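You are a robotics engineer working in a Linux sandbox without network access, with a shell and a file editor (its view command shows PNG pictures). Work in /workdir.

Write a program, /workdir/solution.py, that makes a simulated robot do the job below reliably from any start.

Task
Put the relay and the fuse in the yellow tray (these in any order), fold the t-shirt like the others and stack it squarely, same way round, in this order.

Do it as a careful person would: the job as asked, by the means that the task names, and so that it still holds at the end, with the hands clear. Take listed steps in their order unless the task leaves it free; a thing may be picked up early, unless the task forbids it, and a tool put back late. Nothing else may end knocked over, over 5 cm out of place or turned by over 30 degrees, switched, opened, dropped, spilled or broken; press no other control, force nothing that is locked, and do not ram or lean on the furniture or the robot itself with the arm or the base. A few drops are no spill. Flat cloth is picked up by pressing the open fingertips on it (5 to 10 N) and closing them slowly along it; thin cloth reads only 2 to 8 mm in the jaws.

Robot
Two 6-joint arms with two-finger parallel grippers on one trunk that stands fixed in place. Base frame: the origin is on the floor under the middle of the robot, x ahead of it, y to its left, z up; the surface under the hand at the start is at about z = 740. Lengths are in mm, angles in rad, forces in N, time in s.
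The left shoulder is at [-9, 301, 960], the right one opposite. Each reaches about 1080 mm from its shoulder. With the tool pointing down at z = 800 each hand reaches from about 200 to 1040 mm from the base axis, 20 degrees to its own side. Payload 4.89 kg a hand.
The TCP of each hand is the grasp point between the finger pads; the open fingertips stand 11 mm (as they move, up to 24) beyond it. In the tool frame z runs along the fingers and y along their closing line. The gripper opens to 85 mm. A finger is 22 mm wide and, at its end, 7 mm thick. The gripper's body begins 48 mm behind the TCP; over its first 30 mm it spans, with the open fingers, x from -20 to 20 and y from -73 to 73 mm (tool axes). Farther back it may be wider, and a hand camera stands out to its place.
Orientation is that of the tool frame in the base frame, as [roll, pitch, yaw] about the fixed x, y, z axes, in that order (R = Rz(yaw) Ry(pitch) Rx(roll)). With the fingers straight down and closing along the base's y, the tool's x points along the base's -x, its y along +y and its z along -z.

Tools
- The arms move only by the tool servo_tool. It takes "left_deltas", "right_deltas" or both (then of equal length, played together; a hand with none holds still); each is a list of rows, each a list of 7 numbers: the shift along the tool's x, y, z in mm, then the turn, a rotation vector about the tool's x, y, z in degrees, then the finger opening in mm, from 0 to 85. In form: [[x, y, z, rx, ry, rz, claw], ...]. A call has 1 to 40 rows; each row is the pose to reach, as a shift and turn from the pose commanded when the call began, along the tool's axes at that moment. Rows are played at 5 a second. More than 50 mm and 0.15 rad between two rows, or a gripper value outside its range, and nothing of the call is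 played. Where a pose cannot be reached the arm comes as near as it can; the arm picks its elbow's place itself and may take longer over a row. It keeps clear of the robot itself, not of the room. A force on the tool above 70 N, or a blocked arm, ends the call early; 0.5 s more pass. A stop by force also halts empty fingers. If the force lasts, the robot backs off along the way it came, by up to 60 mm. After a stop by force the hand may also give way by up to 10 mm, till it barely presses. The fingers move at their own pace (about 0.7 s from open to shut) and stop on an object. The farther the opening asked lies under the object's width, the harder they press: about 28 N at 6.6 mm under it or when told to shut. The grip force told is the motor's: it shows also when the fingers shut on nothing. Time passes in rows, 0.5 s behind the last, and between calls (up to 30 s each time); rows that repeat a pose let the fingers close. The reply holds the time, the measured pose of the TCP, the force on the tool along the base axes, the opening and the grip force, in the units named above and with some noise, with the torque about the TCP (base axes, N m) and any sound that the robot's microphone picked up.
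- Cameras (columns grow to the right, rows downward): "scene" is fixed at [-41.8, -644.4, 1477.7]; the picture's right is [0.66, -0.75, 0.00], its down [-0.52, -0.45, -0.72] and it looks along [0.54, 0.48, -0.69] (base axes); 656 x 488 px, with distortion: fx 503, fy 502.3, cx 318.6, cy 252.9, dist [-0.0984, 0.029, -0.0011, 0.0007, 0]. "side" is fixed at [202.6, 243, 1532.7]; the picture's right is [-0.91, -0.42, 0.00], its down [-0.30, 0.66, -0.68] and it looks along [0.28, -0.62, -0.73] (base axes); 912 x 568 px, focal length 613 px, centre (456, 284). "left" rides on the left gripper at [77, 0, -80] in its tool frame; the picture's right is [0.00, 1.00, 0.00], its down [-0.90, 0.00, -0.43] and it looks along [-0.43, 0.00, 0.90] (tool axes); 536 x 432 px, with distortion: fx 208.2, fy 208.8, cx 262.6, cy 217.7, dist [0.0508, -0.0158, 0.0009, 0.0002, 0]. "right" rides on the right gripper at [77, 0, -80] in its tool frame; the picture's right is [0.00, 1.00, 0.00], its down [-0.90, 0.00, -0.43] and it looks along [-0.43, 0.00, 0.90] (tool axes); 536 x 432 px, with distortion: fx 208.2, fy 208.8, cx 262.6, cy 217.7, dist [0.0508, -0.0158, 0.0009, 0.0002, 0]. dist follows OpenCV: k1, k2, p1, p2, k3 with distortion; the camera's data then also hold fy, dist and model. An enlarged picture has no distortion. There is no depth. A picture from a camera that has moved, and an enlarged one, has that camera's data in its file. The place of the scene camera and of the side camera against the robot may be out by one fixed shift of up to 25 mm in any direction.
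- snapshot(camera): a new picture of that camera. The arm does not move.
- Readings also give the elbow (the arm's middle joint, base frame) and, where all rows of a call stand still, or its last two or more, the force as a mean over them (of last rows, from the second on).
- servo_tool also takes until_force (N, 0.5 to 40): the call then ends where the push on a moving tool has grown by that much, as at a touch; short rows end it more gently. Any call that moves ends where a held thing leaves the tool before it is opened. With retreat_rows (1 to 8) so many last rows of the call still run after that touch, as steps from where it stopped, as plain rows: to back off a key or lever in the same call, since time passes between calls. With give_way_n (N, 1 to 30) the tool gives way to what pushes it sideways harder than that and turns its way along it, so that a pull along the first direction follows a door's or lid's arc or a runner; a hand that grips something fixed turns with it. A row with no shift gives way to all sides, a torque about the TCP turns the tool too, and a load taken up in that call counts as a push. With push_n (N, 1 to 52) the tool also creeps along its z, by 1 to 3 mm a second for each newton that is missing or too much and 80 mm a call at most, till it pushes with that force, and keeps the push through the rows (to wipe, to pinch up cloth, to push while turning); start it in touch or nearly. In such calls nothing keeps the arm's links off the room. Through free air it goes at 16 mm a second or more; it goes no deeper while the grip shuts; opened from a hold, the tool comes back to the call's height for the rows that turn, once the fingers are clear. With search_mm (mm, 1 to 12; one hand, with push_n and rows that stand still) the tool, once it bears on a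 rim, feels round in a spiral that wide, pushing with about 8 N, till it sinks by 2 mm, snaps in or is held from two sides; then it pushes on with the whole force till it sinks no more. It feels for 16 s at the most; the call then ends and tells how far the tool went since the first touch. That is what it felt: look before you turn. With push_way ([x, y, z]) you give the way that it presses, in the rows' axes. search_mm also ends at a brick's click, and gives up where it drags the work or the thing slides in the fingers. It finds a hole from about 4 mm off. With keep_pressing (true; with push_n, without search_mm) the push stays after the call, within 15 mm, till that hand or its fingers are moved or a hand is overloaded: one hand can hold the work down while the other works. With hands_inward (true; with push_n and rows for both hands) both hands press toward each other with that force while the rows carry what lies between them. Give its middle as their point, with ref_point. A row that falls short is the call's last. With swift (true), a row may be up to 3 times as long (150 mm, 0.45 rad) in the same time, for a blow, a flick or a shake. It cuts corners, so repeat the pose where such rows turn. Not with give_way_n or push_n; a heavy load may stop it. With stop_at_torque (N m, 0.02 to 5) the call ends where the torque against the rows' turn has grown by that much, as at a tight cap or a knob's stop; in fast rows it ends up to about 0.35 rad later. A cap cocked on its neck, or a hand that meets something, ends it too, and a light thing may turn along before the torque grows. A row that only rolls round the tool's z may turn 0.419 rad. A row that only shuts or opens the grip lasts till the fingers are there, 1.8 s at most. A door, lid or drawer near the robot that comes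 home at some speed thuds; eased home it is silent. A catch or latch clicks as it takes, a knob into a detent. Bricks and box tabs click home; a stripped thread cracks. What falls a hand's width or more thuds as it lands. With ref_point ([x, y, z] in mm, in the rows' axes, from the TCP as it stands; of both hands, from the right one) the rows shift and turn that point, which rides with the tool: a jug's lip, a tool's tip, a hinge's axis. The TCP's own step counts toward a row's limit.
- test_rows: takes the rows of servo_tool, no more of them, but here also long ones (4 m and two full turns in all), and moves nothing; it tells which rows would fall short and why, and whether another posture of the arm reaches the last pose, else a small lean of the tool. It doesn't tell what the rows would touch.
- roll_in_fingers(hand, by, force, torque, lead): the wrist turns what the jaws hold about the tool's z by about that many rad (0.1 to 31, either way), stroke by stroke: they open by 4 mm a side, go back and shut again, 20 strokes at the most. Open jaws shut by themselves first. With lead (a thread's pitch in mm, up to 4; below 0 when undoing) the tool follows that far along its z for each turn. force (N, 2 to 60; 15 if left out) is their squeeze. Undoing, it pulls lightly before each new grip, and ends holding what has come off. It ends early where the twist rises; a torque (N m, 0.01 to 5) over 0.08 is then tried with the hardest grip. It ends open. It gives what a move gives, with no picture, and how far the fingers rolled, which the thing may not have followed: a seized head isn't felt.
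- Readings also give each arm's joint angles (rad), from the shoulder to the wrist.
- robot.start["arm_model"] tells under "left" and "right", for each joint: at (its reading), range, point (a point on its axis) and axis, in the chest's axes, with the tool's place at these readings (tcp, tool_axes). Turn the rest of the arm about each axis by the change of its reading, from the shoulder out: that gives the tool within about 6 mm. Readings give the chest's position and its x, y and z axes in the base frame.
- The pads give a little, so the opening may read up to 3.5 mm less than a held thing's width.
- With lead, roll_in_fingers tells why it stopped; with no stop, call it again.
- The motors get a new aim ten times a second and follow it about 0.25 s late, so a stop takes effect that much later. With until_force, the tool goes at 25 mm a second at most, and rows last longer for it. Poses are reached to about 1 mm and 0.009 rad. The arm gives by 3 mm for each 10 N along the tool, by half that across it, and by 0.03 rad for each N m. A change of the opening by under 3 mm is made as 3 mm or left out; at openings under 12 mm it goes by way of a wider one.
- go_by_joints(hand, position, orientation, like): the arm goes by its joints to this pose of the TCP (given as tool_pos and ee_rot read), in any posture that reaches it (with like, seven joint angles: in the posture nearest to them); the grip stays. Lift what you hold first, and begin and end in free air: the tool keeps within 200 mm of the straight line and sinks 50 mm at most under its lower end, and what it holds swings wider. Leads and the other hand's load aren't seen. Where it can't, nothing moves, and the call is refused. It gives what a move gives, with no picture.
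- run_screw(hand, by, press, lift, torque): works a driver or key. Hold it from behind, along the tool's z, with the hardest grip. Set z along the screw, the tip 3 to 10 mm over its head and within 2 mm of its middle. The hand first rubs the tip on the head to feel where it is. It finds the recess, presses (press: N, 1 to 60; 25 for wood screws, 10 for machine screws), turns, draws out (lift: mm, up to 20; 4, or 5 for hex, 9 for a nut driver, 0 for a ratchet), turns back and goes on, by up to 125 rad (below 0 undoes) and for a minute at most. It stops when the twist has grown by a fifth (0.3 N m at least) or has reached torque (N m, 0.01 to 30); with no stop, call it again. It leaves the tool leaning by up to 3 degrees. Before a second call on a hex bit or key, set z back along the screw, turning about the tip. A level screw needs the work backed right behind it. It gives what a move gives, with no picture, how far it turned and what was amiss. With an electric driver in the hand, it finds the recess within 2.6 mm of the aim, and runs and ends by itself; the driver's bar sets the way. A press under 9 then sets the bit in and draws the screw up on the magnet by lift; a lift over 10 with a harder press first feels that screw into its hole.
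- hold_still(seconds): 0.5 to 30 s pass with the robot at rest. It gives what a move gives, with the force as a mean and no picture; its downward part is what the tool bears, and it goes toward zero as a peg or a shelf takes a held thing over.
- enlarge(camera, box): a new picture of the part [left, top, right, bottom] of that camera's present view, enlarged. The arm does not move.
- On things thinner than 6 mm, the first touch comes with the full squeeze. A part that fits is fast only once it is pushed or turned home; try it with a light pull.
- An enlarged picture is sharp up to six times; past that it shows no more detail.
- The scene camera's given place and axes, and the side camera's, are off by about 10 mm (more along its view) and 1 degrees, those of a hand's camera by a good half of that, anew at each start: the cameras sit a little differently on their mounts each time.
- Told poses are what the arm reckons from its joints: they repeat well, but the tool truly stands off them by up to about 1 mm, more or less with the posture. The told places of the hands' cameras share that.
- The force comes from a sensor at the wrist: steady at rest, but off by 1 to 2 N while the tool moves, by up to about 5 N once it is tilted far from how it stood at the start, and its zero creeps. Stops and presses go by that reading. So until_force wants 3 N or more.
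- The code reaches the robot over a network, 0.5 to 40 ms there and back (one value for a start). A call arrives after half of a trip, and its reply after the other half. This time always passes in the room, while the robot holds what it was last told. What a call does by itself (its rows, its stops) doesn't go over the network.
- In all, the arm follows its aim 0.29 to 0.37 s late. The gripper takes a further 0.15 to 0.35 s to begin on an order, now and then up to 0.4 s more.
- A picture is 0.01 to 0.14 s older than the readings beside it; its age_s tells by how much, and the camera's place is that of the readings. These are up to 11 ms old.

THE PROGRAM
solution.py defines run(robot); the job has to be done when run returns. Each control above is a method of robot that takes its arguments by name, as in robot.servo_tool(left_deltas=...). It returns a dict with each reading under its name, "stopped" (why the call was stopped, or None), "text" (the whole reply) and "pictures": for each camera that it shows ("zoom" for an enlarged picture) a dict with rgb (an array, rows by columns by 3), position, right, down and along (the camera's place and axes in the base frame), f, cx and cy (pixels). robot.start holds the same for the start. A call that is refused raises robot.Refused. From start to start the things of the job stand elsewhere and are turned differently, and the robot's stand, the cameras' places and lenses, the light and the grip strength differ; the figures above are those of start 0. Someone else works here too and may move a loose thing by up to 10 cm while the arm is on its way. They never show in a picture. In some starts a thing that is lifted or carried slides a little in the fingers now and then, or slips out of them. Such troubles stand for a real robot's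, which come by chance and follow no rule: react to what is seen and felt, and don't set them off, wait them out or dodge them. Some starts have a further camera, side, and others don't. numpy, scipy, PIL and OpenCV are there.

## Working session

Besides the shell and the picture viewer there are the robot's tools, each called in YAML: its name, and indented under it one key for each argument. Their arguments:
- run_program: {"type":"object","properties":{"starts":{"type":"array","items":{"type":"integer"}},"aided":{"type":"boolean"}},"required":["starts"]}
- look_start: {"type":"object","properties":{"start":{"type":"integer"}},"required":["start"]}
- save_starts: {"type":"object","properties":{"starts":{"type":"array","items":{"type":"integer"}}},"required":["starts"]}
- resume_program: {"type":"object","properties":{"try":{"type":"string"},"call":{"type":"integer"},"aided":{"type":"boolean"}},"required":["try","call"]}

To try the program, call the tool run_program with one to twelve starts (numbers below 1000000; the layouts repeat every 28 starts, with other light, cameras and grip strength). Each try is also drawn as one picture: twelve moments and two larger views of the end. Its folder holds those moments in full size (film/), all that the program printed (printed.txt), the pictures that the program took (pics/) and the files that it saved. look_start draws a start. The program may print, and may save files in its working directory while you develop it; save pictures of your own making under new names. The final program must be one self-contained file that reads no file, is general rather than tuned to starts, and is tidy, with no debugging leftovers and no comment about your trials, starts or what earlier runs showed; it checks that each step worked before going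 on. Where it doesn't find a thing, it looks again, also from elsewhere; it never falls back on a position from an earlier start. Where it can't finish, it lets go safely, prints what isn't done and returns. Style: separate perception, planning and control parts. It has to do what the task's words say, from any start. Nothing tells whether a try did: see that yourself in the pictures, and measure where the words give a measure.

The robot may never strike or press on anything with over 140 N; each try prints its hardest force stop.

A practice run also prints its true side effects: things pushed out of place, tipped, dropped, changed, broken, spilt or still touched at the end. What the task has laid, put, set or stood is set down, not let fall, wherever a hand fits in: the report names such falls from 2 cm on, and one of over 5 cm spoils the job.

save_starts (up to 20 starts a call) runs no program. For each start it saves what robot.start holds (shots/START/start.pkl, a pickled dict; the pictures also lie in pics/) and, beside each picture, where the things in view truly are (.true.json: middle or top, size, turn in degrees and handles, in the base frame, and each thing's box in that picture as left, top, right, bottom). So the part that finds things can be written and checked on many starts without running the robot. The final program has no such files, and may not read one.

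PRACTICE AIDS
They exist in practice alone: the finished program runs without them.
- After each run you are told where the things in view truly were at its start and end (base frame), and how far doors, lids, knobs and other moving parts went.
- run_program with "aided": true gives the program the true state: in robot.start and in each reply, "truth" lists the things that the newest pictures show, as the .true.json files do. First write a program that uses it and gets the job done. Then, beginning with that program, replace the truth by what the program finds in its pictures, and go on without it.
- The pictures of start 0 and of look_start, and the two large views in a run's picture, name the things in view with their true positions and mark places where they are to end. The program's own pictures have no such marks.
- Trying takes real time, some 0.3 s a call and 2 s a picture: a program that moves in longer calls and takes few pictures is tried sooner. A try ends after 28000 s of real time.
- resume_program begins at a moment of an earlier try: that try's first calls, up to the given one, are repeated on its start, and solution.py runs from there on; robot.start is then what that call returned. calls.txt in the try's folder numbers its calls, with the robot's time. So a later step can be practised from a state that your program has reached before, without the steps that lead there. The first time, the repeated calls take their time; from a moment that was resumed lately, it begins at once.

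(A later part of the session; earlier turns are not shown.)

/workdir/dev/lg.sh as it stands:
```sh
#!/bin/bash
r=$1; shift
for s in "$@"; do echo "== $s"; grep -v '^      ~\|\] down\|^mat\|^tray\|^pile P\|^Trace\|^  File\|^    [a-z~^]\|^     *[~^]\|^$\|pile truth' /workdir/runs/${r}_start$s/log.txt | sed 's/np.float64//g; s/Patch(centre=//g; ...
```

```bash
cd /workdir; cat dev/l2.sh; W=170 dev/l2.sh 021 100 101 102 | cut -c1-190
```

```text
#!/bin/bash
r=$1; shift
W=${W:-140} /workdir/dev/lg.sh $r "$@" | sed 's/\] face/] F/' | grep -v 'push\|\] pile\|stop [0-9]* stopped in row . (left hand): the force\|hung\|end |\|laid\|draped\|^home\|^layout\|shut |\|slope 68\|\] side [0-9]\|stretched\|~~\|^<run\|\] strain\|\] tuck [0-9]\|\] stack [0-9]'
== 100
[#6 t=3.6 r9] DONE the whole job |
[#34 t=37.7 r59] DONE putting the relay and the fuse in the tray |
[#39 t=41.9 r68] berth ([845., 375.]), 0.0 |
[#43 t=48.8 r77] tray held | L 690 142 773 -0 0 0 F-1,-1,1 g2.7
[#45 t=51.7 r83] tray set | L 845 313 773 -0 0 0 F0,1,-0 g2.7
[#49 t=57.4 r90] tray ([845.2, 376.2]), 0.0 |
[#49 t=57.4 r90] DONE setting the tray aside |
[#54 t=62.0 r99] collar 0.36 46728 ([ 671.9, -314.5]), (61.9) |
[#89 t=119.0 r1606] collar 0.46 124974 ([ 607.1, -318.3]), (141.9) |
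[#89 t=119.0 r1606] anew 0.46 142 corner 0.75 [781.8 77.9] |
[#89 t=119.0 r1606] tip left |
[#110 t=152.0 r2151] collar 0.50 201267 ([ 716.9, -329.2]), (134.8) |
[#111 t=152.0 r2153] F False 0.0080 |
[#124 t=173.8 r2552] collar 0.45 308106 ([ 517.1, -401.9]), (81.3) |
[#125 t=173.8 r2553] F False 0.0095 |
[#139 t=199.1 r2880] collar 0.49 251874 ([ 562.7, -414.6]), (90.9) |
[#140 t=199.1 r2882] F False 0.0053 |
[#154 t=221.2 r3255] collar 0.45 314568 ([ 616.4, -429.7]), (83.3) |
[#155 t=221.2 r3256] F False 0.0067 |
[#169 t=243.9 r3526] collar 0.53 255105 ([ 449.7, -347.7]), (77.1) |
[#170 t=243.9 r3527] F False 0.0081 |
[#170 t=243.9 r3527] anew 0.64 73 corner 0.85 [868.3 204.2] |
[#170 t=243.9 r3527] tip right |
[#191 t=278.0 r4243] collar 0.65 204759 ([ 724.7, -274.7]), (136.7) |
[#192 t=278.0 r4245] F True 0.0411 |
[#206 t=300.6 r4658] collar 0.69 255591 ([ 635.9, -399.3]), (79.8) |
[#207 t=300.6 r4659] F True 0.0450 |
[#207 t=300.6 r4659] flat? 0.0 [607.5 643.5 669. ] [234.5 216.5] [-177.5 -168.5] crease 0.026 |
[#221 t=324.0 r5059] collar 0.70 262431 ([ 656.6, -371.9]), (82.4) |
[#222 t=324.0 r5060] F True 0.0467 |
[#222 t=324.0 r5060] flat? 0.5 [646.5 654. 667.5] [234.5 227. ] [-170. -156.5] crease 0.048 |
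[#235 t=345.1 r5393] collar 0.71 263223 ([ 648.4, -373.5]), (80.2) |
[#236 t=345.1 r5394] F True 0.0423 |
[#236 t=345.1 r5394] flat? 1.0 [609. 654. 670.5] [234.5 237.5] [-171.5 -170. ] crease 0.002 |
 stop 241 stopped in row 6 (right hand): the force on the tool changed by as much as was asked; the commanded pose now lies on the row's line, as far along as t
[#248 t=369.7 r5697] tucked 0.67 ([688.9, -69.4]), (88.8) [349.5 352.5 354. ] crease 0.004 |
[#264 t=417.6 r5782] tucked 0.67 ([688.6, -68.9]), (88.8) [346.5 351. 354. ] crease 0.007 |
[#280 t=439.7 r6148] stacked [-23.6 -10.1 61.3 0.6] bulge 12 neck 0.016 crease 0.014 |
[#281 t=439.7 r6149] TROUBLE cloth sticks out of the stack |
[#311 t=500.9 r6597] collar 0.46 71766 ([704.3, -56.2]), (158.8) |
[#311 t=500.9 r6597] tip right |
[#331 t=534.2 r7068] collar 0.42 198108 ([588.5, 249.7]), (-112.0) |
[#331 t=534.2 r7068] flank 0.53 66 |
[#346 t=559.9 r7395] collar 0.44 290988 ([ 747. , -398.3]), (94.2) |
[#346 t=559.9 r7395] anew 0.53 72 corner 0.70 [937.7 177.5] |
[#346 t=559.9 r7395] tip right |
[#367 t=592.2 r8458] collar 0.70 191367 ([ 684.8, -339.2]), (126.5) |
[#368 t=592.2 r8459] F True 0.0475 |
[#382 t=614.6 r8936] collar 0.70 287109 ([ 642.1, -406.5]), (85.4) |
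[#383 t=614.6 r8937] F True 0.0412 |
[#383 t=614.6 r8937] flat? 0.0 [673.5 667.5 667.5] [237.5 230. ] [-206. -207.5] crease 0.012 |
 stop 388 stopped in row 6 (right hand): the force on the tool changed by as much as was asked; the commanded pose now lies on the row's line, as far along as t
[#395 t=638.7 r9300] tucked 0.66 ([640.8, -96.3]), (86.9) [357. 361.5 361.5] crease 0.033 |
[#411 t=686.1 r9378] tucked 0.66 ([640., -96.]), (86.8) [357. 361.5 361.5] crease 0.026 |
[#427 t=708.3 r9813] stacked [-21.5 -4.9 18.6 3.1] bulge 5 neck 0.034 crease 0.000 |
[#427 t=708.3 r9813] DONE folding and stacking the shirt |
[#437 t=733.5 r10172] DONE putting the pile back |
[#437 t=733.5 r10172] DONE folding and stacking the shirt |
[#443 t=744.3 r10190] tray held | L 845 313 773 -0 0 0 F0,0,1 g2.7
[#445 t=747.1 r10199] tray set | L 690 141 773 -0 0 0 F0,0,-1 g2.7
[#449 t=752.1 r10209] tray ([691.3, 203.1]), -0.0 |
[#449 t=752.1 r10209] DONE putting the tray back |
[#451 t=753.0 r10212] DONE keeping the relay and the fuse in the tray |
[#453 t=755.8 r10216] DONE drawing the hands back |
[#454 t=755.8 r10219] END |
== 101
[#6 t=4.6 r9] DONE the whole job |
[#34 t=40.1 r63] DONE putting the relay and the fuse in the tray |
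[#39 t=44.5 r71] berth ([895., 420.]), 0.0 |
[#43 t=51.7 r82] tray held | L 738 191 773 -0 0 0 F-0,0,0 g2.8
[#45 t=54.6 r88] tray set | L 895 357 773 0 0 0 F-0,-0,-2 g2.8
[#49 t=60.5 r95] tray ([897. , 418.9]), -0.5 |
[#49 t=60.5 r95] DONE setting the tray aside |
[#54 t=65.8 r105] collar 0.37 44244 ([ 773.1, -303.5]), (103.1) |
[#87 t=119.0 r1432] collar 0.41 247563 ([ 845.4, -266.2]), (96.9) |
[#87 t=119.0 r1432] flank 0.49 93 |
[#87 t=119.0 r1432] anew 0.41 97 corner 0.86 [957.6 247.7] |
[#87 t=119.0 r1432] tip left |
[#107 t=152.4 r1964] collar 0.70 180432 ([ 757.3, -302.4]), (129.4) |
[#108 t=152.4 r1965] F True 0.0502 |
 stop 114 stopped in row 7 (right hand): the force on the tool changed by as much as was asked; the commanded pose now lies on the row's line, as far along as t
[#122 t=175.2 r2368] collar 0.70 261000 ([ 695.4, -386.7]), (88.6) |
[#123 t=175.2 r2370] F True 0.0549 |
[#123 t=175.2 r2370] flat? 0.0 [595.5 613.5 622.5] [234.5 227. ] [-207.5 -212. ] crease 0.002 |
[#137 t=198.3 r2795] collar 0.70 267003 ([ 707.1, -361.4]), (86.9) |
[#138 t=198.3 r2797] F True 0.0492 |
[#138 t=198.3 r2797] flat? 0.5 [634.5 613.5 667.5] [240.5 234.5] [-197. -200.] crease 0.001 |
[#151 t=223.4 r3103] tucked 0.69 ([732.4, -35.8]), (89.3) [348. 352.5 342. ] crease 0.164 |
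[#163 t=255.6 r3164] tucked 0.68 ([730.7, -37.4]), (89.0) [349.5 348. 340.5] crease 0.173 |
[#179 t=277.3 r3519] stacked [ 1.6 -7.4 19.2 5.7] bulge 4 neck 0.014 crease 0.001 |
[#180 t=277.3 r3520] TROUBLE the shirt does not lie smooth with its collar on top |
[#209 t=336.8 r4035] collar 0.41 68967 ([600.6, -93.9]), (29.4) |
[#209 t=336.8 r4035] tip right |
[#229 t=369.8 r4653] collar 0.51 182646 ([ 777.2, -231.1]), (144.3) |
[#230 t=369.8 r4654] F False 0.0089 |
[#230 t=369.8 r4654] side None |
[#230 t=369.8 r4654] anew 0.51 144 corner 0.75 [900.9 80.5] |
[#230 t=369.8 r4654] tip right |
[#250 t=404.7 r5300] collar 0.64 210978 ([791. , 176.1]), (-136.2) |
[#250 t=404.7 r5300] flank 0.37 40 |
[#250 t=404.7 r5300] anew 0.64 -136 corner 0.65 [ 925.2 -213.4] |
[#250 t=404.7 r5300] tip right |
[#270 t=438.0 r5820] collar 0.64 189297 ([ 723.4, -252. ]), (141.5) |
[#271 t=438.0 r5821] F True 0.0399 |
[#271 t=438.0 r5821] side None |
[#271 t=438.0 r5821] anew 0.64 142 corner 0.40 [ 757.8 -204.8] |
[#271 t=438.0 r5821] tip right |
[#291 t=471.8 r6355] collar 0.69 219519 ([ 749.4, -344. ]), (125.6) |
[#292 t=471.8 r6356] F False 0.0061 |
[#305 t=495.5 r6701] collar 0.57 240948 ([ 627.1, -372. ]), (102.0) |
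[#306 t=495.5 r6702] F True 0.0321 |
[#320 t=519.0 r7018] collar 0.62 292410 ([ 717.5, -403. ]), (89.7) |
[#321 t=519.0 r7019] F True 0.0207 |
[#321 t=519.0 r7019] flat? 0.5 [669. 678. 687.] [231.5 245. ] [-195.5 -210.5] crease 0.013 |
 short 332 ['right hand out of reach, approached as far as the arm can: row 6 (row 6: the arm would meet the other arm; short by 22.0 mm and 0.017 rad)']
[#334 t=544.4 r7277] tucked 0.60 ([714.2, -90.5]), (90.2) [357. 358.5 349.5] crease 0.116 |
[#354 t=599.8 r7375] tucked 0.60 ([713.5, -90.6]), (90.0) [357. 357. 349.5] crease 0.143 |
[#370 t=620.7 r8598] stacked [-26.5 -4.9 9.9 5.5] bulge 5 neck 0.013 crease 0.000 |
[#371 t=620.7 r8599] TROUBLE the shirt does not lie smooth with its collar on top |
[#401 t=681.6 r9187] collar 0.45 61722 ([749.5, -75.7]), (150.4) |
[#401 t=681.6 r9187] tip right |
[#422 t=714.9 r9646] collar 0.44 181863 ([567.2, 293.3]), (-109.9) |
[#422 t=714.9 r9647] flank 0.41 70 |
[#422 t=714.9 r9647] anew 0.44 -110 corner 0.79 [894. 155.2] |
[#422 t=714.9 r9647] tip left |
[#443 t=747.8 r10224] collar 0.39 204336 ([658.5, 252.3]), (-117.4) |
[#443 t=747.8 r10224] flank 0.42 63 |
[#443 t=747.8 r10224] anew 0.39 -117 corner 0.82 [883.4 110.8] |
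[#443 t=747.8 r10224] tip left |
[#464 t=782.5 r10962] collar 0.53 188874 ([ 522. , -393.9]), (106.6) |
[#465 t=782.5 r10964] F False 0.0091 |
[#478 t=806.7 r11315] collar 0.45 256536 ([ 671. , -360.7]), (99.3) |
[#479 t=806.7 r11316] F False 0.0113 |
[#493 t=829.7 r11659] collar 0.46 301248 ([ 651.8, -371.6]), (83.5) |
[#494 t=829.7 r11660] F False 0.0055 |
[#508 t=852.8 r11899] collar 0.49 256518 ([ 668.4, -329. ]), (95.1) |
[#509 t=852.8 r11900] F False 0.0101 |
[#523 t=877.0 r12194] collar 0.50 298278 ([ 525. , -367.1]), (80.2) |
[#524 t=877.0 r12195] F False 0.0060 |
[#524 t=877.0 r12195] anew 0.55 109 corner 0.85 [860.8 320. ] |
[#524 t=877.0 r12195] tip right |
[#545 t=910.5 r12750] collar 0.65 204822 ([ 688.4, -338. ]), (121.5) |
[#546 t=910.5 r12751] F False 0.0107 |
[#560 t=933.9 r13078] collar 0.54 209250 ([ 612.1, -337.3]), (104.8) |
[#561 t=933.9 r13079] F True 0.0257 |
[#574 t=957.1 r13430] collar 0.63 256149 ([ 734.4, -353. ]), (87.1) |
[#575 t=957.1 r13431] F True 0.0203 |
[#575 t=957.1 r13431] flat? 1.0 [639. 628.5 592.5] [236. 239.] [-171.5 -171.5] crease 0.039 |
[#589 t=980.1 r13820] collar 0.63 249111 ([ 736.5, -355.2]), (84.6) |
[#590 t=980.1 r13821] F True 0.0212 |
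[#590 t=980.1 r13821] flat? 1.0 [643.5 636. 598.5] [236. 230.] [-153.5 -141.5] crease 0.036 |
[#603 t=1002.0 r14105] collar 0.59 240003 ([ 733.8, -348.2]), (80.4) |
[#604 t=1002.0 r14107] F True 0.0186 |
[#604 t=1002.0 r14107] flat? 1.0 [634.5 646.5 418.5] [239. 252.5] [-125. -105.5] crease 0.032 |
[#604 t=1002.0 r14107] anew 0.58 80 corner 0.69 [ 904.1 -343.6] |
[#604 t=1002.0 r14107] tip right |
[#624 t=1033.9 r14455] collar 0.75 210519 ([ 769.8, -263.6]), (130.5) |
[#625 t=1033.9 r14456] F True 0.0368 |
[#638 t=1057.5 r14683] collar 0.68 279351 ([ 703.1, -363.5]), (84.3) |
[#639 t=1057.5 r14684] F True 0.0277 |
[#639 t=1057.5 r14684] flat? 1.0 [672. 675. 664.5] [239. 231.5] [-191. -198.5] crease 0.001 |
 stop 644 stopped in row 6 (right hand): the force on the tool changed by as much as was asked; the commanded pose now lies on the row's line, as far along as t
[#651 t=1077.3 r14903] tucked 0.66 ([731.1, -52.9]), (89.6) [360. 360. 358.5] crease 0.016 |
[#667 t=1119.1 r14974] tucked 0.65 ([732. , -53.4]), (89.6) [360. 358.5 358.5] crease 0.014 |
[#682 t=1140.5 r15186] stacked [-22.8 -7.5 27.5 2.3] bulge 6 neck 0.019 crease 0.001 |
[#683 t=1140.5 r15187] TROUBLE cloth sticks out of the stack |
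[#684 t=1143.4 r15189] NOT DONE folding and stacking the shirt: it does not come to lie neatly |
[#722 t=1236.2 r15502] DONE putting the pile back |
[#722 t=1236.2 r15502] DONE folding and stacking the shirt |
[#728 t=1247.2 r15517] tray held | L 896 355 773 -0 0 0 F0,0,1 g2.8
[#730 t=1250.2 r15523] tray set | L 738 190 773 -0 0 0 F0,-1,-0 g2.8
[#734 t=1256.0 r15530] tray ([737.4, 250.5]), 0.1 |
[#734 t=1256.0 r15530] DONE putting the tray back |
[#736 t=1256.9 r15532] DONE keeping the relay and the fuse in the tray |
[#738 t=1259.8 r15535] DONE drawing the hands back |
[#739 t=1259.8 r15536] END |
== 102
[#6 t=4.3 r9] DONE the whole job |
[#34 t=39.9 r60] DONE putting the relay and the fuse in the tray |
[#39 t=44.1 r69] berth ([765., 375.]), 0.0 |
[#43 t=51.0 r79] tray held | L 590 142 773 -0 0 0 F-0,-0,-0 g2.8
[#45 t=53.8 r86] tray set | L 765 313 773 0 0 0 F-4,0,8 g2.8
[#49 t=59.4 r94] tray ([766.5, 376.3]), -0.3 |
[#49 t=59.4 r94] DONE setting the tray aside |
[#54 t=64.2 r103] collar 0.37 45207 ([ 698.9, -389.2]), (87.1) |
 stop 89 stopped in row 18 (left hand): the force on the tool changed by as much as was asked; the commanded pose now lies on the row's line, as far along as t
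[#96 t=133.0 r1854] collar 0.48 158499 ([351. , 266.2]), (-105.2) |
[#96 t=133.0 r1855] anew 0.48 -105 corner 0.48 [ 644.7 -274.4] |
[#96 t=133.0 r1855] tip right |
[#126 t=181.6 r2845] collar 0.40 195435 ([ 477.4, -366.2]), (114.8) |
[#126 t=181.6 r2845] flank 0.40 77 |
[#126 t=181.6 r2845] anew 0.40 115 corner 0.81 [ 739.6 -208.5] |
[#126 t=181.6 r2845] tip left |
[#147 t=214.6 r3342] collar 0.60 206091 ([ 666.5, -317.4]), (129.0) |
[#148 t=214.6 r3343] F True 0.0453 |
 stop 154 stopped in row 8 (right hand): the force on the tool changed by as much as was asked; the commanded pose now lies on the row's line, as far along as t
[#162 t=237.0 r3660] collar 0.71 304236 ([ 627.5, -397. ]), (87.6) |
[#163 t=237.0 r3661] F True 0.0377 |
[#163 t=237.0 r3661] flat? 0.0 [678. 684. 685.5] [239. 228.5] [-206. -209.] crease 0.002 |
 stop 169 stopped in row 6 (right hand): the force on the tool changed by as much as was asked; the commanded pose now lies on the row's line, as far along as t
[#176 t=261.9 r3988] tucked 0.64 ([629.4, -72.1]), (89.7) [355.5 352.5 351. ] crease 0.044 |
[#192 t=306.0 r4068] tucked 0.63 ([627.9, -72.4]), (89.4) [352.5 349.5 351. ] crease 0.045 |
[#208 t=328.9 r4638] stacked [-29.6 2.7 27.2 -2. ] bulge 4 neck 0.027 crease 0.005 |
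[#209 t=328.9 r4639] TROUBLE cloth sticks out of the stack |
[#255 t=424.6 r5354] collar 0.39 63864 ([643.1, 55.6]), (144.4) |
[#255 t=424.6 r5354] tip right |
 stop 284 stopped in row 15 (right hand): the force on the tool changed by as much as was asked; the commanded pose now lies on the row's line, as far along as 
[#291 t=477.4 r6308] collar 0.47 133614 ([460.3, 197.8]), (-97.2) |
[#291 t=477.4 r6309] anew 0.47 -97 corner 0.70 [727.5 2.3] |
[#291 t=477.4 r6309] tip left |
 stop 304 stopped in row 11 (right hand): the force on the tool changed by as much as was asked; the commanded pose now lies on the row's line, as far along as 
[#311 t=510.3 r6811] collar 0.43 172143 ([454.9, 204.7]), (-112.5) |
[#311 t=510.3 r6811] anew 0.43 -113 corner 0.76 [697.4 19.7] |
[#311 t=510.3 r6811] tip left |
[#332 t=542.1 r7219] collar 0.56 224352 ([ 541.5, -382.3]), (117.3) |
[#333 t=542.1 r7220] F True 0.0281 |
 stop 339 stopped in row 8 (right hand): the force on the tool changed by as much as was asked; the commanded pose now lies on the row's line, as far along as t
[#347 t=564.7 r7744] collar 0.46 238221 ([ 692.5, -371.4]), (85.0) |
[#348 t=564.7 r7746] F False 0.0039 |
[#362 t=587.2 r8407] collar 0.54 233928 ([ 437.8, -378.1]), (95.4) |
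[#363 t=587.2 r8408] F False 0.0137 |
[#378 t=612.1 r8857] collar 0.53 253197 ([ 454.7, -443.5]), (90.3) |
[#379 t=612.1 r8858] F True 0.0316 |
[#393 t=634.8 r9306] collar 0.54 271179 ([ 623.4, -422. ]), (77.7) |
[#394 t=634.8 r9307] F True 0.0178 |
[#394 t=634.8 r9307] flat? 1.0 [655.5 694.5 498. ] [222.5 336.5] [-135.5 -113. ] crease 0.034 |
[#394 t=634.8 r9308] anew 0.55 79 corner 0.80 [852.6 259.2] |
[#394 t=634.8 r9308] tip right |
[#416 t=668.6 r9752] collar 0.64 217026 ([ 640.1, -332.3]), (126.4) |
[#417 t=668.6 r9754] F False 0.0249 |
 stop 423 stopped in row 8 (right hand): the force on the tool changed by as much as was asked; the commanded pose now lies on the row's line, as far along as t
[#431 t=692.3 r10135] collar 0.49 243945 ([ 455.3, -392.4]), (102.0) |
[#432 t=692.3 r10136] F False 0.0107 |
[#445 t=714.2 r10598] collar 0.57 259344 ([ 457.4, -438.7]), (95.5) |
[#446 t=714.2 r10600] F True 0.0313 |
[#459 t=736.5 r10917] collar 0.55 269235 ([ 635.8, -423.5]), (80.5) |
[#460 t=736.5 r10918] F False 0.0118 |
[#473 t=759.3 r11242] collar 0.59 253908 ([ 411.6, -362.7]), (90.3) |
[#474 t=759.3 r11243] F True 0.0219 |
[#474 t=759.3 r11243] anew 0.67 91 corner 0.81 [764.3 193. ] |
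[#474 t=759.3 r11243] tip right |
[#495 t=791.4 r11705] collar 0.73 221040 ([ 600.3, -358.1]), (123.8) |
[#496 t=791.4 r11706] F True 0.0442 |
[#510 t=815.8 r12002] collar 0.72 258282 ([ 619.9, -389.3]), (79.9) |
[#511 t=815.8 r12003] F True 0.0442 |
[#511 t=815.8 r12003] flat? 0.3 [618. 631.5 657. ] [221. 248.] [-158. -140.] crease 0.124 |
[#525 t=839.6 r12356] collar 0.76 277479 ([ 644.1, -380.1]), (83.3) |
[#526 t=839.6 r12357] F True 0.0471 |
[#526 t=839.6 r12357] flat? 0.9 [636. 672. 682.5] [243.5 266. ] [-156.5 -155. ] crease 0.062 |
[#538 t=863.9 r12676] tucked 0.48 ([743.9, -77.2]), (95.1) [378. 369. 351.] crease 0.051 |
[#550 t=900.5 r12745] tucked 0.46 ([708.6, -78.5]), (100.4) [396. 375. 349.5] crease 0.075 |
[#566 t=926.0 r13107] stacked [-27.7 9. 31. 4.3] bulge 13 neck 0.021 crease 0.012 |
[#567 t=926.0 r13108] TROUBLE cloth sticks out of the stack |
[#568 t=928.8 r13111] NOT DONE folding and stacking the shirt: it does not come to lie neatly |
[#606 t=1023.5 r13601] DONE putting the pile back |
[#606 t=1023.5 r13601] DONE folding and stacking the shirt |
[#612 t=1032.7 r13617] tray held | L 766 313 773 -0 0 0 F-2,-0,1 g2.8
[#614 t=1035.6 r13625] tray set | L 590 141 773 -0 0 0 F2,5,15 g2.8
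[#618 t=1041.8 r13636] tray ([595.3, 205.6]), -0.2 |
[#618 t=1041.8 r13636] DONE putting the tray back |
[#620 t=1042.7 r13638] DONE keeping the relay and the fuse in the tray |
[#622 t=1045.5 r13641] DONE drawing the hands back |
[#623 t=1045.5 r13643] END |
```

```bash
cd /workdir; cat src/g_shirt.py src/h_run.py
```

```text
class Handling:
    """The moves that cloth takes: pinching, hanging, laying, carrying and letting go."""

    def __init__(self, bench):
        self.bench, self.hands, self.arms = bench, bench.hands, bench.arms

    @property
    def lane(self):
        return Lane(self.arms, self.bench.near - 15, self.hands.wall, self.bench.tray, self.bench.pile, self.bench.floor)

    def holds(self, hand):
        return self.hands.pose[hand][GAP] < 5 and self.hands.gap(hand) > 1.0

    def to(self, hand, xy, z, yaw=None, lean=(0.0, 0.0)):
        """A hand's pose at another place, turned no more than its wrist needs."""
        now, heading = self.hands.pose[hand], self.arms[hand].heading(vec(*xy))
        return pose(xy, z, np.clip(now[YAW] if yaw is None else yaw, heading - 135, heading + 135), now[GAP], lean)

    def press(self, spots, thickness):
        """Sets open fingertips on cloth of about that thickness, with some 7 N."""
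        hands, rise = self.hands, max(0.0, thickness - 4)
        self.bench.travel({h: [shifted(p, rise + 105), shifted(p, rise + 32)] for h, p in spots.items()}, 880)
        zero = {h: hands.force(h)[2] for h in spots}
        hands.run({h: [shifted(p, rise + dz) for dz in (15, 3, 0)] for h, p in spots.items()})
        for _ in range(8):
            load = {h: hands.force(h)[2] - zero[h] for h in spots}
            steps = {h: -5.0 if f < 1.5 else 0.3 * (f - 8) for h, f in load.items()
                     if f > 18 or (f < 4.2 and hands.pose[h][2] > spots[h][2] - 3.5)}
            if not steps:
                return
            hands.run({h: [shifted(hands.pose[h], max(dz, spots[h][2] - 4 - hands.pose[h][2]))] for h, dz in steps.items()})

    def shut(self, towards, slowly=False):
        """Closes fingers along the cloth; the finger on the given side of each hand stays where it is."""
        rows = {}
        for hand, toward in towards.items():
            p = self.hands.pose[hand]
            axis = way(p[YAW] + 90)
            drift = axis * np.sign(axis @ toward + 1e-6) * p[GAP] / 2 * (not slowly)
            rows[hand] = [shifted(p, fingertip(p[GAP] * (1 - k)) - fingertip(p[GAP]), p[GAP] * (1 - k), p[:2] + k * drift)
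                          for k in np.linspace(0, 1, 5 if slowly else 7)[1:]]
            rows[hand] += [shifted(rows[hand][-1], 0.2 * k) for k in (1, 2, 3)]
        self.hands.run(rows)

    def pinch(self, spots, towards, thickness=4.0):
        """Pinches cloth up from the table; a hand that comes up empty tries once more, farther in."""
        if any(p is None for p in spots.values()):
            raise Trouble('the cloth is out of reach')
        self.press(spots, thickness)
        self.shut(towards)
        empty = [h for h in spots if not self.holds(h)]
        if empty:
            self.hands.move({h: [shifted(self.hands.pose[h], 35), shifted(spots[h], 40)] for h in empty}, speed=200)
            self.press({h: shifted(spots[h], xy=spots[h][:2] + 10 * unit(towards[h])) for h in empty}, thickness)
            self.shut({h: towards[h] for h in empty}, slowly=True)
        if not all(self.holds(h) for h in spots):
            raise Trouble('the fingers caught no cloth')

    def pinch_pair(self, held, inward, thickness=4.0):
        """Pinches two spots at once; the cloth between them and inward of them stays as it lies. Returns the hands' poses."""
        if held is None:
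            raise Trouble('the cloth is out of reach')
        self.pinch(held, {h: 0.6 * unit(held[OTHER[h]][:2] - p[:2]) + inward for h, p in held.items()}, thickness)
        return {h: self.hands.pose[h].copy() for h in held}

    def tauten(self, goals):
        """Draws the hands apart toward goals till the cloth between them is taut."""
        hands = self.hands
        count = 2 + int(max(norm((goals[h] - hands.pose[h])[:6] * (1, 1, 1, 2, 2, 2)) for h in HANDS) / 4.5)
        hands.play({h: np.linspace(hands.pose[h], goals[h], count)[1:] for h in HANDS}, until_force=4)

    def lay(self, held, plan, speed, slack=0.0):
        """Takes the line between the hands up a planned course, draws out so much slack, lays it down and lets go."""
        hands, (start, length) = self.hands, bar_of(held)
        up, down = plan(start, length)
        legs = carried(self.arms, held, up + down, hands.wall)
        if hands.room(legs) < -12:
            raise Trouble('the arms have no room to lay the shirt down')
        hands.move({h: w[:len(up)] for h, w in legs.items()}, speed=420)

        def widened(by, bias):
            course = [bar._replace(middle=bar.middle + bias * by * way(bar.angle)) for bar in up + down]
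            return {h: w[len(up) - 1:] for h, w in carried(self.arms, held, course, hands.wall, by).items()}

        bias = next((b for b in (0.0, -0.5, 0.5) if slack and hands.room(widened(slack, b)) > -5), None)
        if bias is None:
            hands.wait(0.5)
            legs = {h: w[len(up) - 1:] for h, w in legs.items()}
        else:
            self.tauten({h: w[0] for h, w in widened(slack, bias).items()})
            legs = widened(bar_of({h: hands.pose[h] for h in held})[1] - length, bias)
        note('hung2 %s %.0f %.0f' % (bias, length, bar_of({h: hands.pose[h] for h in held})[1]), 'scene', 'side')
        if not all(self.holds(h) for h in HANDS):
            raise Trouble('the shirt slipped from the fingers')
        try:
            hands.move({h: w[1:] for h, w in legs.items()}, speed=speed)
        except Trouble:
            if max(norm(hands.pose[h][:3] - w[-1][:3]) for h, w in legs.items()) > 45:
                raise
        note('laid', 'scene')
        self.let_go(28)

    def let_go(self, gap):
        """Opens the fingers and draws them back as far as the arms can."""
        rows = {}
        for hand, p in self.hands.pose.items():
            back = -tip_offset(p[LEAN])[:2] / TIP
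            away = [shifted(p, dz, gap, p[:2] + back * min(dz, 45)) for dz in (15, 45, 85)]
            rows[hand] = np.vstack([shifted(p, 0.2 * k, gap) for k in (1, 2, 3)] + [self.arms[hand].leaned(np.array(away))])
        self.hands.play(rows)

    def lay_end(self, hand, low):
        """Hangs the shirt from a hand and draws its lowest end out on the mat, toward the other hand."""
        other, (tip, end) = OTHER[hand], self.lane.trail(hand)
        now, course = self.hands.pose, unit(end - tip)
        watch = camera_pose(self.arms[other], vec(max(420, tip[0] - 50), tip[1] - SIDE[hand] * 350), 1230, 75.0 * SIDE[hand], 20)
        out = now[hand][:2] - self.arms[hand].base[:2]
        first = self.to(hand, now[hand][:2] + unit(out) * max(0, 440 - norm(out)), max(1000, now[hand][2]))
        legs = {hand: [first, self.to(hand, tip, HANG)],
                other: [shifted(now[other], max(0, 950 - now[other][2]), 85), watch]}
        together = self.hands.room(legs) > 10
        self.hands.move(*[legs] if together else [{other: legs[other]}, {hand: legs[hand]}], speed=600)
        note('hung', 'side')
        self.hands.move(({hand: [self.to(hand, tip + 40 * course, low + 290), self.to(hand, end, low, lean=-25 * course)]}, 350))
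        return course

    def take_end(self, hand, course):
        """Pinches the end that trails on the mat from the other hand. Returns about how much cloth is between the hands."""
        hands, holder = self.hands, OTHER[hand]
        for _ in range(4):
            if not self.holds(holder):
                raise Trouble('the shirt slipped from the fingers')
            plumb, grasp = hands.pose[holder][:2], None
            with suppress(Trouble):
                sheet = Sheet([hands.look(hand)], self.bench.mat, self.bench.pile)
                out = sheet.points - plumb
                spot, inward = sheet.tip(np.where(out @ course < 0, norm(out, axis=1), 0))
                note('end', 'scene', sheet=sheet, marks=[spot])
                grasp = self.lane.pinch(hand, spot, angle_of(inward) + 90, 50)
            if grasp is not None and norm(spot - plumb) > 170 and hands.room({hand: [shifted(grasp, 100), grasp]}) > -5:
                self.pinch({hand: grasp}, {hand: inward})
                return norm(spot - plumb) + hands.pose[holder][2] - grasp[2]
            hands.move({holder: [shifted(hands.pose[holder], -65, xy=plumb + 60 * course)]}, speed=250)
        raise Trouble('no end of the shirt lies free')

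    def hand_over(self, giver, length):
        """One hand lifts its end of so much cloth while the other lowers its own and lets go."""
        now = self.hands.pose
        middle, rise = (now['left'][:2] + now['right'][:2]) / 2, np.sqrt(np.clip(length - 50, 305, 470) ** 2 - 300 ** 2)
        with suppress(Trouble):
            self.hands.move({h: [self.to(h, middle + (0, SIDE[h] * 150), 870 + rise * (h != giver))] for h in HANDS}, speed=450)
        self.hands.run({giver: [shifted(now[giver], 2.5 * k, 85) for k in range(1, 5)]})

    def drape(self, ys, start, end, length, speed=380.0):
        """Lays what hangs from both hands down toward the robot and lets go; what is too long goes into a pleat."""
        course, slack = [(start - 18, length - 12)], length - (start - end)
        if slack > 50:
            course += [(end + 45, slack + 45), (end + 45 + slack / 2, slack / 2 + 50), (end + 30, 48)]
        else:
            course += [((start + end) / 2, 0.5 * length + 12), (end + 55, 60)]
        self.hands.move({h: [self.to(h, (x, y), TABLE + 24 + z) for x, z in course[:-1]]
                         + [self.to(h, (x, y), self.lane.floor(vec(end, y)) + 24 + z) for x, z in (course[-1], (end, 11))]
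                         for h, y in ys.items()}, speed=speed)
        note('draped', 'scene')
        self.let_go(40)

    def spread(self, length):
        """Stretches so much cloth between the hands and lays the shirt down."""
        hands, lane = self.hands, self.lane
        y = lane.middle(385, 360)
        ends = {h: y + SIDE[h] * 325 for h in HANDS}
        start = min(lane.near + 600, lane.depth(y - 300, y + 330), lane.reach({h: y + SIDE[h] * 270 for h in HANDS}, 1255, 75)[1])
        shoulders = lane.reach({h: y + SIDE[h] * 150 for h in HANDS}, 765, 26)[1]
        end = max(lane.reach(ends, 780, 28)[0], min(lane.near + 70, start - 490, shoulders - 420))
        yaws = {h: np.clip(hands.pose[h][YAW], *sorted((-95 * SIDE[h], 10 * SIDE[h]))) for h in HANDS}
        half = np.clip(length / 2 - 75, 160, 280)
        hands.move({h: [self.to(h, (start, y + SIDE[h] * half), 1255, yaws[h])] for h in HANDS}, speed=500)
        self.tauten({h: shifted(hands.pose[h], xy=(start, ends[h])) for h in HANDS})
        if not all(self.holds(h) for h in HANDS):
            raise Trouble('the shirt slipped from the fingers')
        note('stretched', 'side')
        self.drape({h: hands.pose[h][1] for h in HANDS}, start, end, 440)

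    def set_down(self):
        """Lays whatever the hands hold on the mat and opens them."""
        hands, lane = self.hands, self.lane
        holders = sorted((h for h in HANDS if self.holds(h)), key=lambda h: -hands.pose[h][2])
        keeper = holders[0] if holders and hands.pose[holders[0]][2] > TABLE + 110 else None
        free = [h for h in HANDS if h != keeper and hands.pose[h][GAP] < 30]
        if free:
            with suppress(Trouble):
                hands.grip(free, 50)
        if keeper:
            start, end = (vec(lane.near + 230, lane.middle(330, 300) + SIDE[keeper] * y) for y in (-190, 190))
            with suppress(Trouble):
                self.bench.travel({keeper: [self.to(keeper, start, max(1250, hands.pose[keeper][2]))]})
            for xy in (end, hands.pose[keeper][:2]):
                with suppress(Trouble):
                    hands.move({keeper: [self.to(keeper, xy, lane.floor(xy) + 70)]}, speed=350)
                    break
            with suppress(Trouble):
                hands.grip([keeper], 50)


class Shirt(Handling):
    """Unfolds the shirt, folds it like those on the pile and stacks it."""
    HEAP, OPEN, FOLD, TIME = 95000.0, 185000.0, 357.0, 1200.0

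    def __init__(self, bench, pile):
        super().__init__(bench)
        self.pile, self.views, self.on_pile = pile, [], False

    def time_left(self):
        return self.TIME - self.hands.reading['clock']

    def look(self):
        lane = self.lane
        y = (lane.left + lane.right) / 2
        apart = 170 + 0.5 * max(0, abs(y) - 250)
        self.bench.travel({h: [lookout(self.arms[h], vec(lane.near + 360, y + SIDE[h] * apart), 620)] for h in HANDS}, 880)
        self.views = [self.hands.look(h) for h in HANDS]
        return Sheet(self.views, self.bench.mat, self.bench.pile)

    def room_beside(self, sheet):
        """How much room each spot of the table has to the things on it, the shirt among them."""
        bench, cloth = self.bench, ndimage.distance_transform_edt(~sheet.mask).astype('f4') * sheet.step
        return lambda xy: np.minimum(bench.room(xy), np.where(bench.mat.outside(xy) < 20, sheet.read(cloth, xy), 99))

    def take_heap(self, sheet):
        """Takes a heap by its top, or by a tip if it is low. Returns the hand that holds it."""
        hands = self.hands
        top = Sheet(self.views, self.bench.mat, self.bench.pile, TABLE + 70).points.mean(0)
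        hand = 'left' if norm(top - self.arms['left'].base[:2]) < 1035 and top[1] > -0.9 * top[0] else 'right'
        for z in (TABLE + 100, TABLE + 62):
            p = pose(top, z, self.arms[hand].heading(top), 60)
            self.bench.travel({hand: [shifted(p, 110)]}, 880, [({hand: [p]}, 200)])
            hands.grip([hand], 0)
            if self.holds(hand):
                return hand
        return self.take_tip(sheet, norm(sheet.points - sheet.points.mean(0), axis=1))

    def within_grasp(self, hand, points):
        bench = self.bench
        return (bench.pile.outside(points) > 70) & (bench.room(points) > 28) \
            & (points[..., 0] > bench.near + 5) & (abs(norm(points - self.arms[hand].base[:2], axis=-1) - 675) < 365)

    def take_tip(self, sheet, measure, prefer='right'):
        """Pinches the tip at which a measure is greatest, with the preferred hand if it can. Returns the hand."""
        scores = {h: np.where(self.within_grasp(h, sheet.points), measure + 70 * (h == prefer), -np.inf) for h in HANDS}
        for hand in sorted(HANDS, key=lambda h: -scores[h].max()):
            spot, inward = sheet.tip(scores[hand])
            grasp = self.lane.pinch(hand, spot, angle_of(inward) + 90, 50)
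            if grasp is not None and scores[hand].max() > -np.inf:
                note('tip %s' % hand, sheet=sheet, marks=[spot])
                self.pinch({hand: grasp}, {hand: inward})
                return hand
        raise Trouble('no tip of the shirt is in reach')

    def shake_out(self, holder, passes):
        """Takes the lowest point of the hanging shirt so often, once more if it hangs short, and spreads it between the last two."""
        for left in range(passes - 1, -2, -1):
            length = self.take_end(OTHER[holder], self.lay_end(holder, 1100 if left > 0 else 1180))
            if left < 0 or (left == 0 and length > 660):
                return self.spread(length)
            self.hand_over(holder, length)
            holder = OTHER[holder]

    def shake_anew(self, sheet):
        """Spreads the shirt from a sleeve in the right hand or a hem corner in the left: its collar comes to the right."""
        out = norm(sheet.points - sheet.points.mean(0), axis=1)
        if sheet.area < self.HEAP:
            return self.shake_out(self.take_tip(sheet, out), 1) if out.max() > 200 else self.shake_out(self.take_heap(sheet), 2)
        (fit, frame), (square, corner), points = find_collar(sheet), find_hem_corner(sheet), sheet.points
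        note('anew %.2f %.0f corner %.2f %s' % (fit, frame.angle, square, corner))
        if fit > 0.49:
            hand = self.take_tip(sheet, 0.12 * points[:, 0] - norm(abs(frame.local(points)) - (100, 322), axis=1))
        elif square > 0.66 and self.within_grasp('left', corner):
            hand = self.take_tip(sheet, -norm(points - corner, axis=1), 'left')
        else:
            hand = self.take_tip(sheet, points @ way(48 if square > 0.66 else -22 * np.sign(frame.angle)))
        return self.shake_out(hand, 1)

    def chest_view(self, frame):
        hand = min(HANDS, key=lambda h: norm(self.hands.pose[h][:2] - frame.centre))
        box = Patch(frame.point(175, 0), frame.angle, 430, 330).corners()
        return self.hands.look_closely(hand, self.views[HANDS.index(hand)], box, TABLE + 5)

    def lay_flat(self, sheet, frame, face_up, laid):
        """Hangs the shirt by its far side and lays it on its back. Returns where its collar should be, or None."""
        lane, inward = self.lane, way(frame.angle + 90)
        points = far_side(sheet, frame, laid)
        note('side %s' % (points and round(norm(points[1] - points[0]))), sheet=sheet, marks=points or [], frame=frame)
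        for slope in (68, 50, 0) if points else ():
            plan = partial(lane.side_course, sense=1 if face_up else -1, slope=slope)
            _, room, held = lane.hold(points, frame.angle + 90, 44, TABLE, plan)
            note('slope %s room %.0f' % (slope, room))
            if room > (0 if slope else -12):
                held = self.pinch_pair(held, inward)
                start, length = bar_of(held)
                self.lay(held, plan, 360, 70)
                end = plan(start, length)[1][-1]
                shoulder = end.middle - length / 2 * way(end.angle)
                return Patch(shoulder + ((-170, -90) if face_up else (150, -70)), 90.0, 0, 0)
        return None

    def lies_flat(self, sheet, frame, view, slack):
        """Whether the shirt lies smooth and along the lane, at full length and width; the slack is 0 to 1."""
        try:
            long = lengths(sheet, frame, (150, 0, -120))
            near, far = np.array([widths(sheet, frame, a) for a in (370, 540)]).T
        except Trouble:
            return False
        shown = min(HALF_WIDTH, frame.centre[0] - self.bench.near)
        note('flat? %.1f %s %s %s crease %.3f' % (slack, long, near, far, creased(view, frame, TABLE + 5, 0.035)))
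        return abs(frame.angle - 90) < 20 and abs(long - LENGTH).max() < 35 + 25 * slack \
            and abs(near - shown).max() < 40 + 20 * slack and -275 < far.min() and far.max() < 42 * slack - 190 \
            and creased(view, frame, TABLE + 5, 0.035) < 0.045 + 0.06 * slack

    def unfold(self, sheet):
        """Spreads the shirt on its back, its collar to the right. Returns its picture and its collar's frame."""
        laid, away, expected, drawn_out = 0, 0, None, False
        while self.time_left() > 100:
            if expected and sheet.area > self.OPEN:
                fit, frame = refit_collar(sheet, expected, 80)
            else:
                laid, away, (fit, frame) = 0, 0, find_collar(sheet)
            note('collar %.2f %.0f %s' % (fit, sheet.area, frame), sheet=sheet, frame=frame)
            expected = face_up = None
            if fit > (0.44 if laid else 0.49) and frame.angle > 0 and sheet.area > self.HEAP:
                view = self.chest_view(frame)
                face_up = neckline_strength(view, frame, TABLE + 4) > (0.016 if laid else 0.028)
                note('face %s %.4f' % (face_up, neckline_strength(view, frame, TABLE + 4)), face=frame)
                slack = np.clip(0.5 * (laid - 1) + max(0, 450 - self.time_left()) / 200, 0, 1)
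                if laid and face_up and drawn_out and fit > 0.49 and self.lies_flat(sheet, frame, view, slack):
                    return sheet, frame
            elif not laid and sheet.area > self.OPEN - 10000:
                fit, frame = find_far_side(sheet)
                note('flank %.2f %.0f' % (fit, frame.angle))
                face_up = True if fit > 0.42 and frame.angle < 82 else None
            if face_up is not None and away < 3 and laid < 4:
                expected = self.lay_flat(sheet, frame, face_up, laid > 0)
                laid, away, drawn_out = laid + 1, away + face_up, face_up
            if not expected:
                self.shake_anew(sheet)
            sheet = self.look()
        raise Trouble('the shirt does not come open')

    def sight_tucked(self, guess):
        """The tucked shirt from above: its picture, its collar's frame, its lengths from near to far, and whether it is pleated."""
        box = Patch(guess.point(180, 20), guess.angle, 460, 600)
        view, _ = self.bench.overlook(box.corners(), TABLE + 8)
        sheet = Sheet([view], self.bench.mat, self.bench.pile, TABLE + 8)
        fit, frame = refit_collar(sheet, guess, 60)
        long = lengths(sheet, frame, (138, 0, -120))
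        note('tucked %.2f %s %s crease %.3f' % (fit, frame, long, creased(view, frame, TABLE + 8, 0.035)), sheet=sheet, frame=frame)
        if abs(long - self.FOLD - 10).max() > 30:
            raise Trouble('the hem is not tucked under squarely')
        return sheet, frame, long, creased(view, frame, TABLE + 8, 0.035) > 0.035

    def tuck_hem(self, sheet, frame):
        """Folds the lower part of the flat shirt under the upper one. Returns where the collar should then be."""
        lane = self.lane
        near, far = widths(sheet, frame, self.FOLD) + (-22, 20)
        near = min(near, frame.point(self.FOLD, 0)[0] - self.bench.near - 22)
        options = []
        for inset, short in ((0, 0), (35, 0), (35, 60), (70, 0), (70, 60)):
            points = [frame.point(self.FOLD, near), frame.point(self.FOLD, far + inset)]
            plan = partial(lane.tuck_course, short=short)
            score, room, held = lane.hold(points, frame.angle, 44, TABLE, plan)
            options.append((score - inset / 2 - short / 3, room, held, plan))
            if score > 20:
                break
        _, room, held, plan = max(options, key=lambda o: o[0])
        note('tuck %.0f %s %s' % (room, plan.keywords, held), sheet=sheet, frame=frame, marks=[p[:2] for p in (held or {}).values()])
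        if room < -12:
            raise Cramped('the arms have no room to tuck the hem under')
        held = self.pinch_pair(held, -way(frame.angle))
        start, length = bar_of(held)
        self.lay(held, plan, 260, 50)
        a, b = frame.local(start.middle)
        return Patch(plan(start, length)[1][-1].middle + (b, -a), 90.0, 0, 0)

    def stack(self, frame, long, pleated):
        """Hangs the tucked shirt from its near side fold, hem and all, and lays it on the pile."""
        lane, hem = self.lane, 2 * long[0] - LENGTH

        def plan(start, _):
            return lane.stack_course(start, np.mean(long) / 2 - frame.local(start.middle)[0])

        for span in (195, 222, 245):
            points = [frame.point(min(max(hem + 52, 108) + 28 * pleated, long[0] - 23 - span), 140), frame.point(long[0] - 23, 140)]
            _, room, held = lane.hold(points, frame.angle + 90, 44, TABLE, plan)
            note('stack %.0f %s' % (room, held))
            if room > 0:
                break
        if room < -12:
            raise Cramped('the arms have no room to lay the shirt on the pile')
        held = self.pinch_pair(held, -way(frame.angle + 90), 8)
        self.on_pile, self.pile.level = True, PILE_TOP + 10
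        self.lay(held, plan, 240)

    def inspect(self):
        """Checks that the shirt covers the pile, smooth and with its collar on top, and that nothing sticks out."""
        pile, level = self.bench.pile, PILE_TOP + 14
        view, hand = self.bench.overlook(pile._replace(length=450, width=370).corners(), level, ['right'])
        close = self.hands.look_closely(hand, view, pile._replace(length=470, width=390).corners(), level)
        sheet = Sheet([view], self.bench.mat._replace(length=1100, width=1500), None, level - 4)
        frame = Patch(pile.point(PACKET[0] / 2 - 6, 0), pile.angle + 180, 0, 0)
        note('stacked %s bulge %.0f neck %.3f crease %.3f' % (overhangs(sheet, pile), bulge(sheet, pile), neckline_strength(close, frame, level), creased(close, frame, level, 0.11)), 'scene', 'side', sheet=sheet, box=pile, level=PILE_TOP + 10, pile=True)
        if overhangs(sheet, pile).max() > 23 or bulge(sheet, pile) > 14:
            raise Trouble('cloth sticks out of the stack')
        if neckline_strength(close, frame, level) < 0.032 or creased(close, frame, level, 0.11) > 0.022:
            raise Trouble('the shirt does not lie smooth with its collar on top')

    def take_back(self):
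        """Lifts the shirt off the pile and lays it on the mat."""
        pile = self.bench.pile
        try:
            sheet = self.look()
            hand = self.take_tip(sheet, pile.outside(sheet.points))
        except Trouble:
            hand = 'right'
            self.pinch({hand: self.lane.pinch(hand, pile.point(70, -60), pile.angle + 90, 60, PILE_TOP)}, {hand: way(pile.angle + 90)}, 16)
        self.hands.move({hand: [self.to(hand, self.hands.pose[hand][:2], 1300)]}, speed=350)
        self.on_pile, self.pile.level = False, PILE_TOP
        self.set_down()

    def attempt(self):
        if self.on_pile:
            self.take_back()
        sheet = self.look()
        if self.pile.clear_lane(self.lane.left - 770, self.room_beside(sheet)):
            sheet = self.look()
        sheet, frame = self.sight_tucked(self.tuck_hem(*self.unfold(sheet)))[:2]
        self.pile.slide(self.lane.stack_strain, self.room_beside(sheet))
        self.stack(*self.sight_tucked(frame)[1:])
        self.inspect()

    def fold_and_stack(self):
        cramped = 0
        while cramped < 3 and self.time_left() > (280 if self.on_pile else 130):
            try:
                return self.attempt()
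            except SETBACKS as trouble:
                print('The shirt needs another try: %s.' % trouble)
                note('TROUBLE %s' % trouble, 'scene', trace=True)
                cramped += isinstance(trouble, Cramped)
                self.set_down()
                self.hands.wait(2.0)
        raise Trouble('the arms have no room for it here' if cramped == 3 else 'it does not come to lie neatly')


def stack_shirt(bench):
    pile = Pile(bench)
    tried('folding and stacking the shirt', Shirt(bench, pile).fold_and_stack)
    tried('putting the pile back', pile.put_back)


def tried(what, step):
    """Takes a step. Tells whether it worked, and prints what is not done if it did not."""
    try:
        step()
    except SETBACKS as trouble:
        print('Not done: %s, as %s.' % (what, trouble))
        note('NOT DONE %s: %s' % (what, trouble), trace=True)
        return False
    note('DONE ' + what)
    return True


def run(robot):
    bench = Bench(Hands(robot))
    parts, tray = Parts(bench), Tray(bench)
    if tried('the whole job', bench.explore):
        tried('putting the relay and the fuse in the tray', parts.stow_all)
        tried('setting the tray aside', tray.set_aside)
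        tried('folding and stacking the shirt', partial(stack_shirt, bench))
        tried('putting the tray back', tray.put_back)
        tried('keeping the relay and the fuse in the tray', parts.confirm)
    tried('drawing the hands back', bench.withdraw)
```

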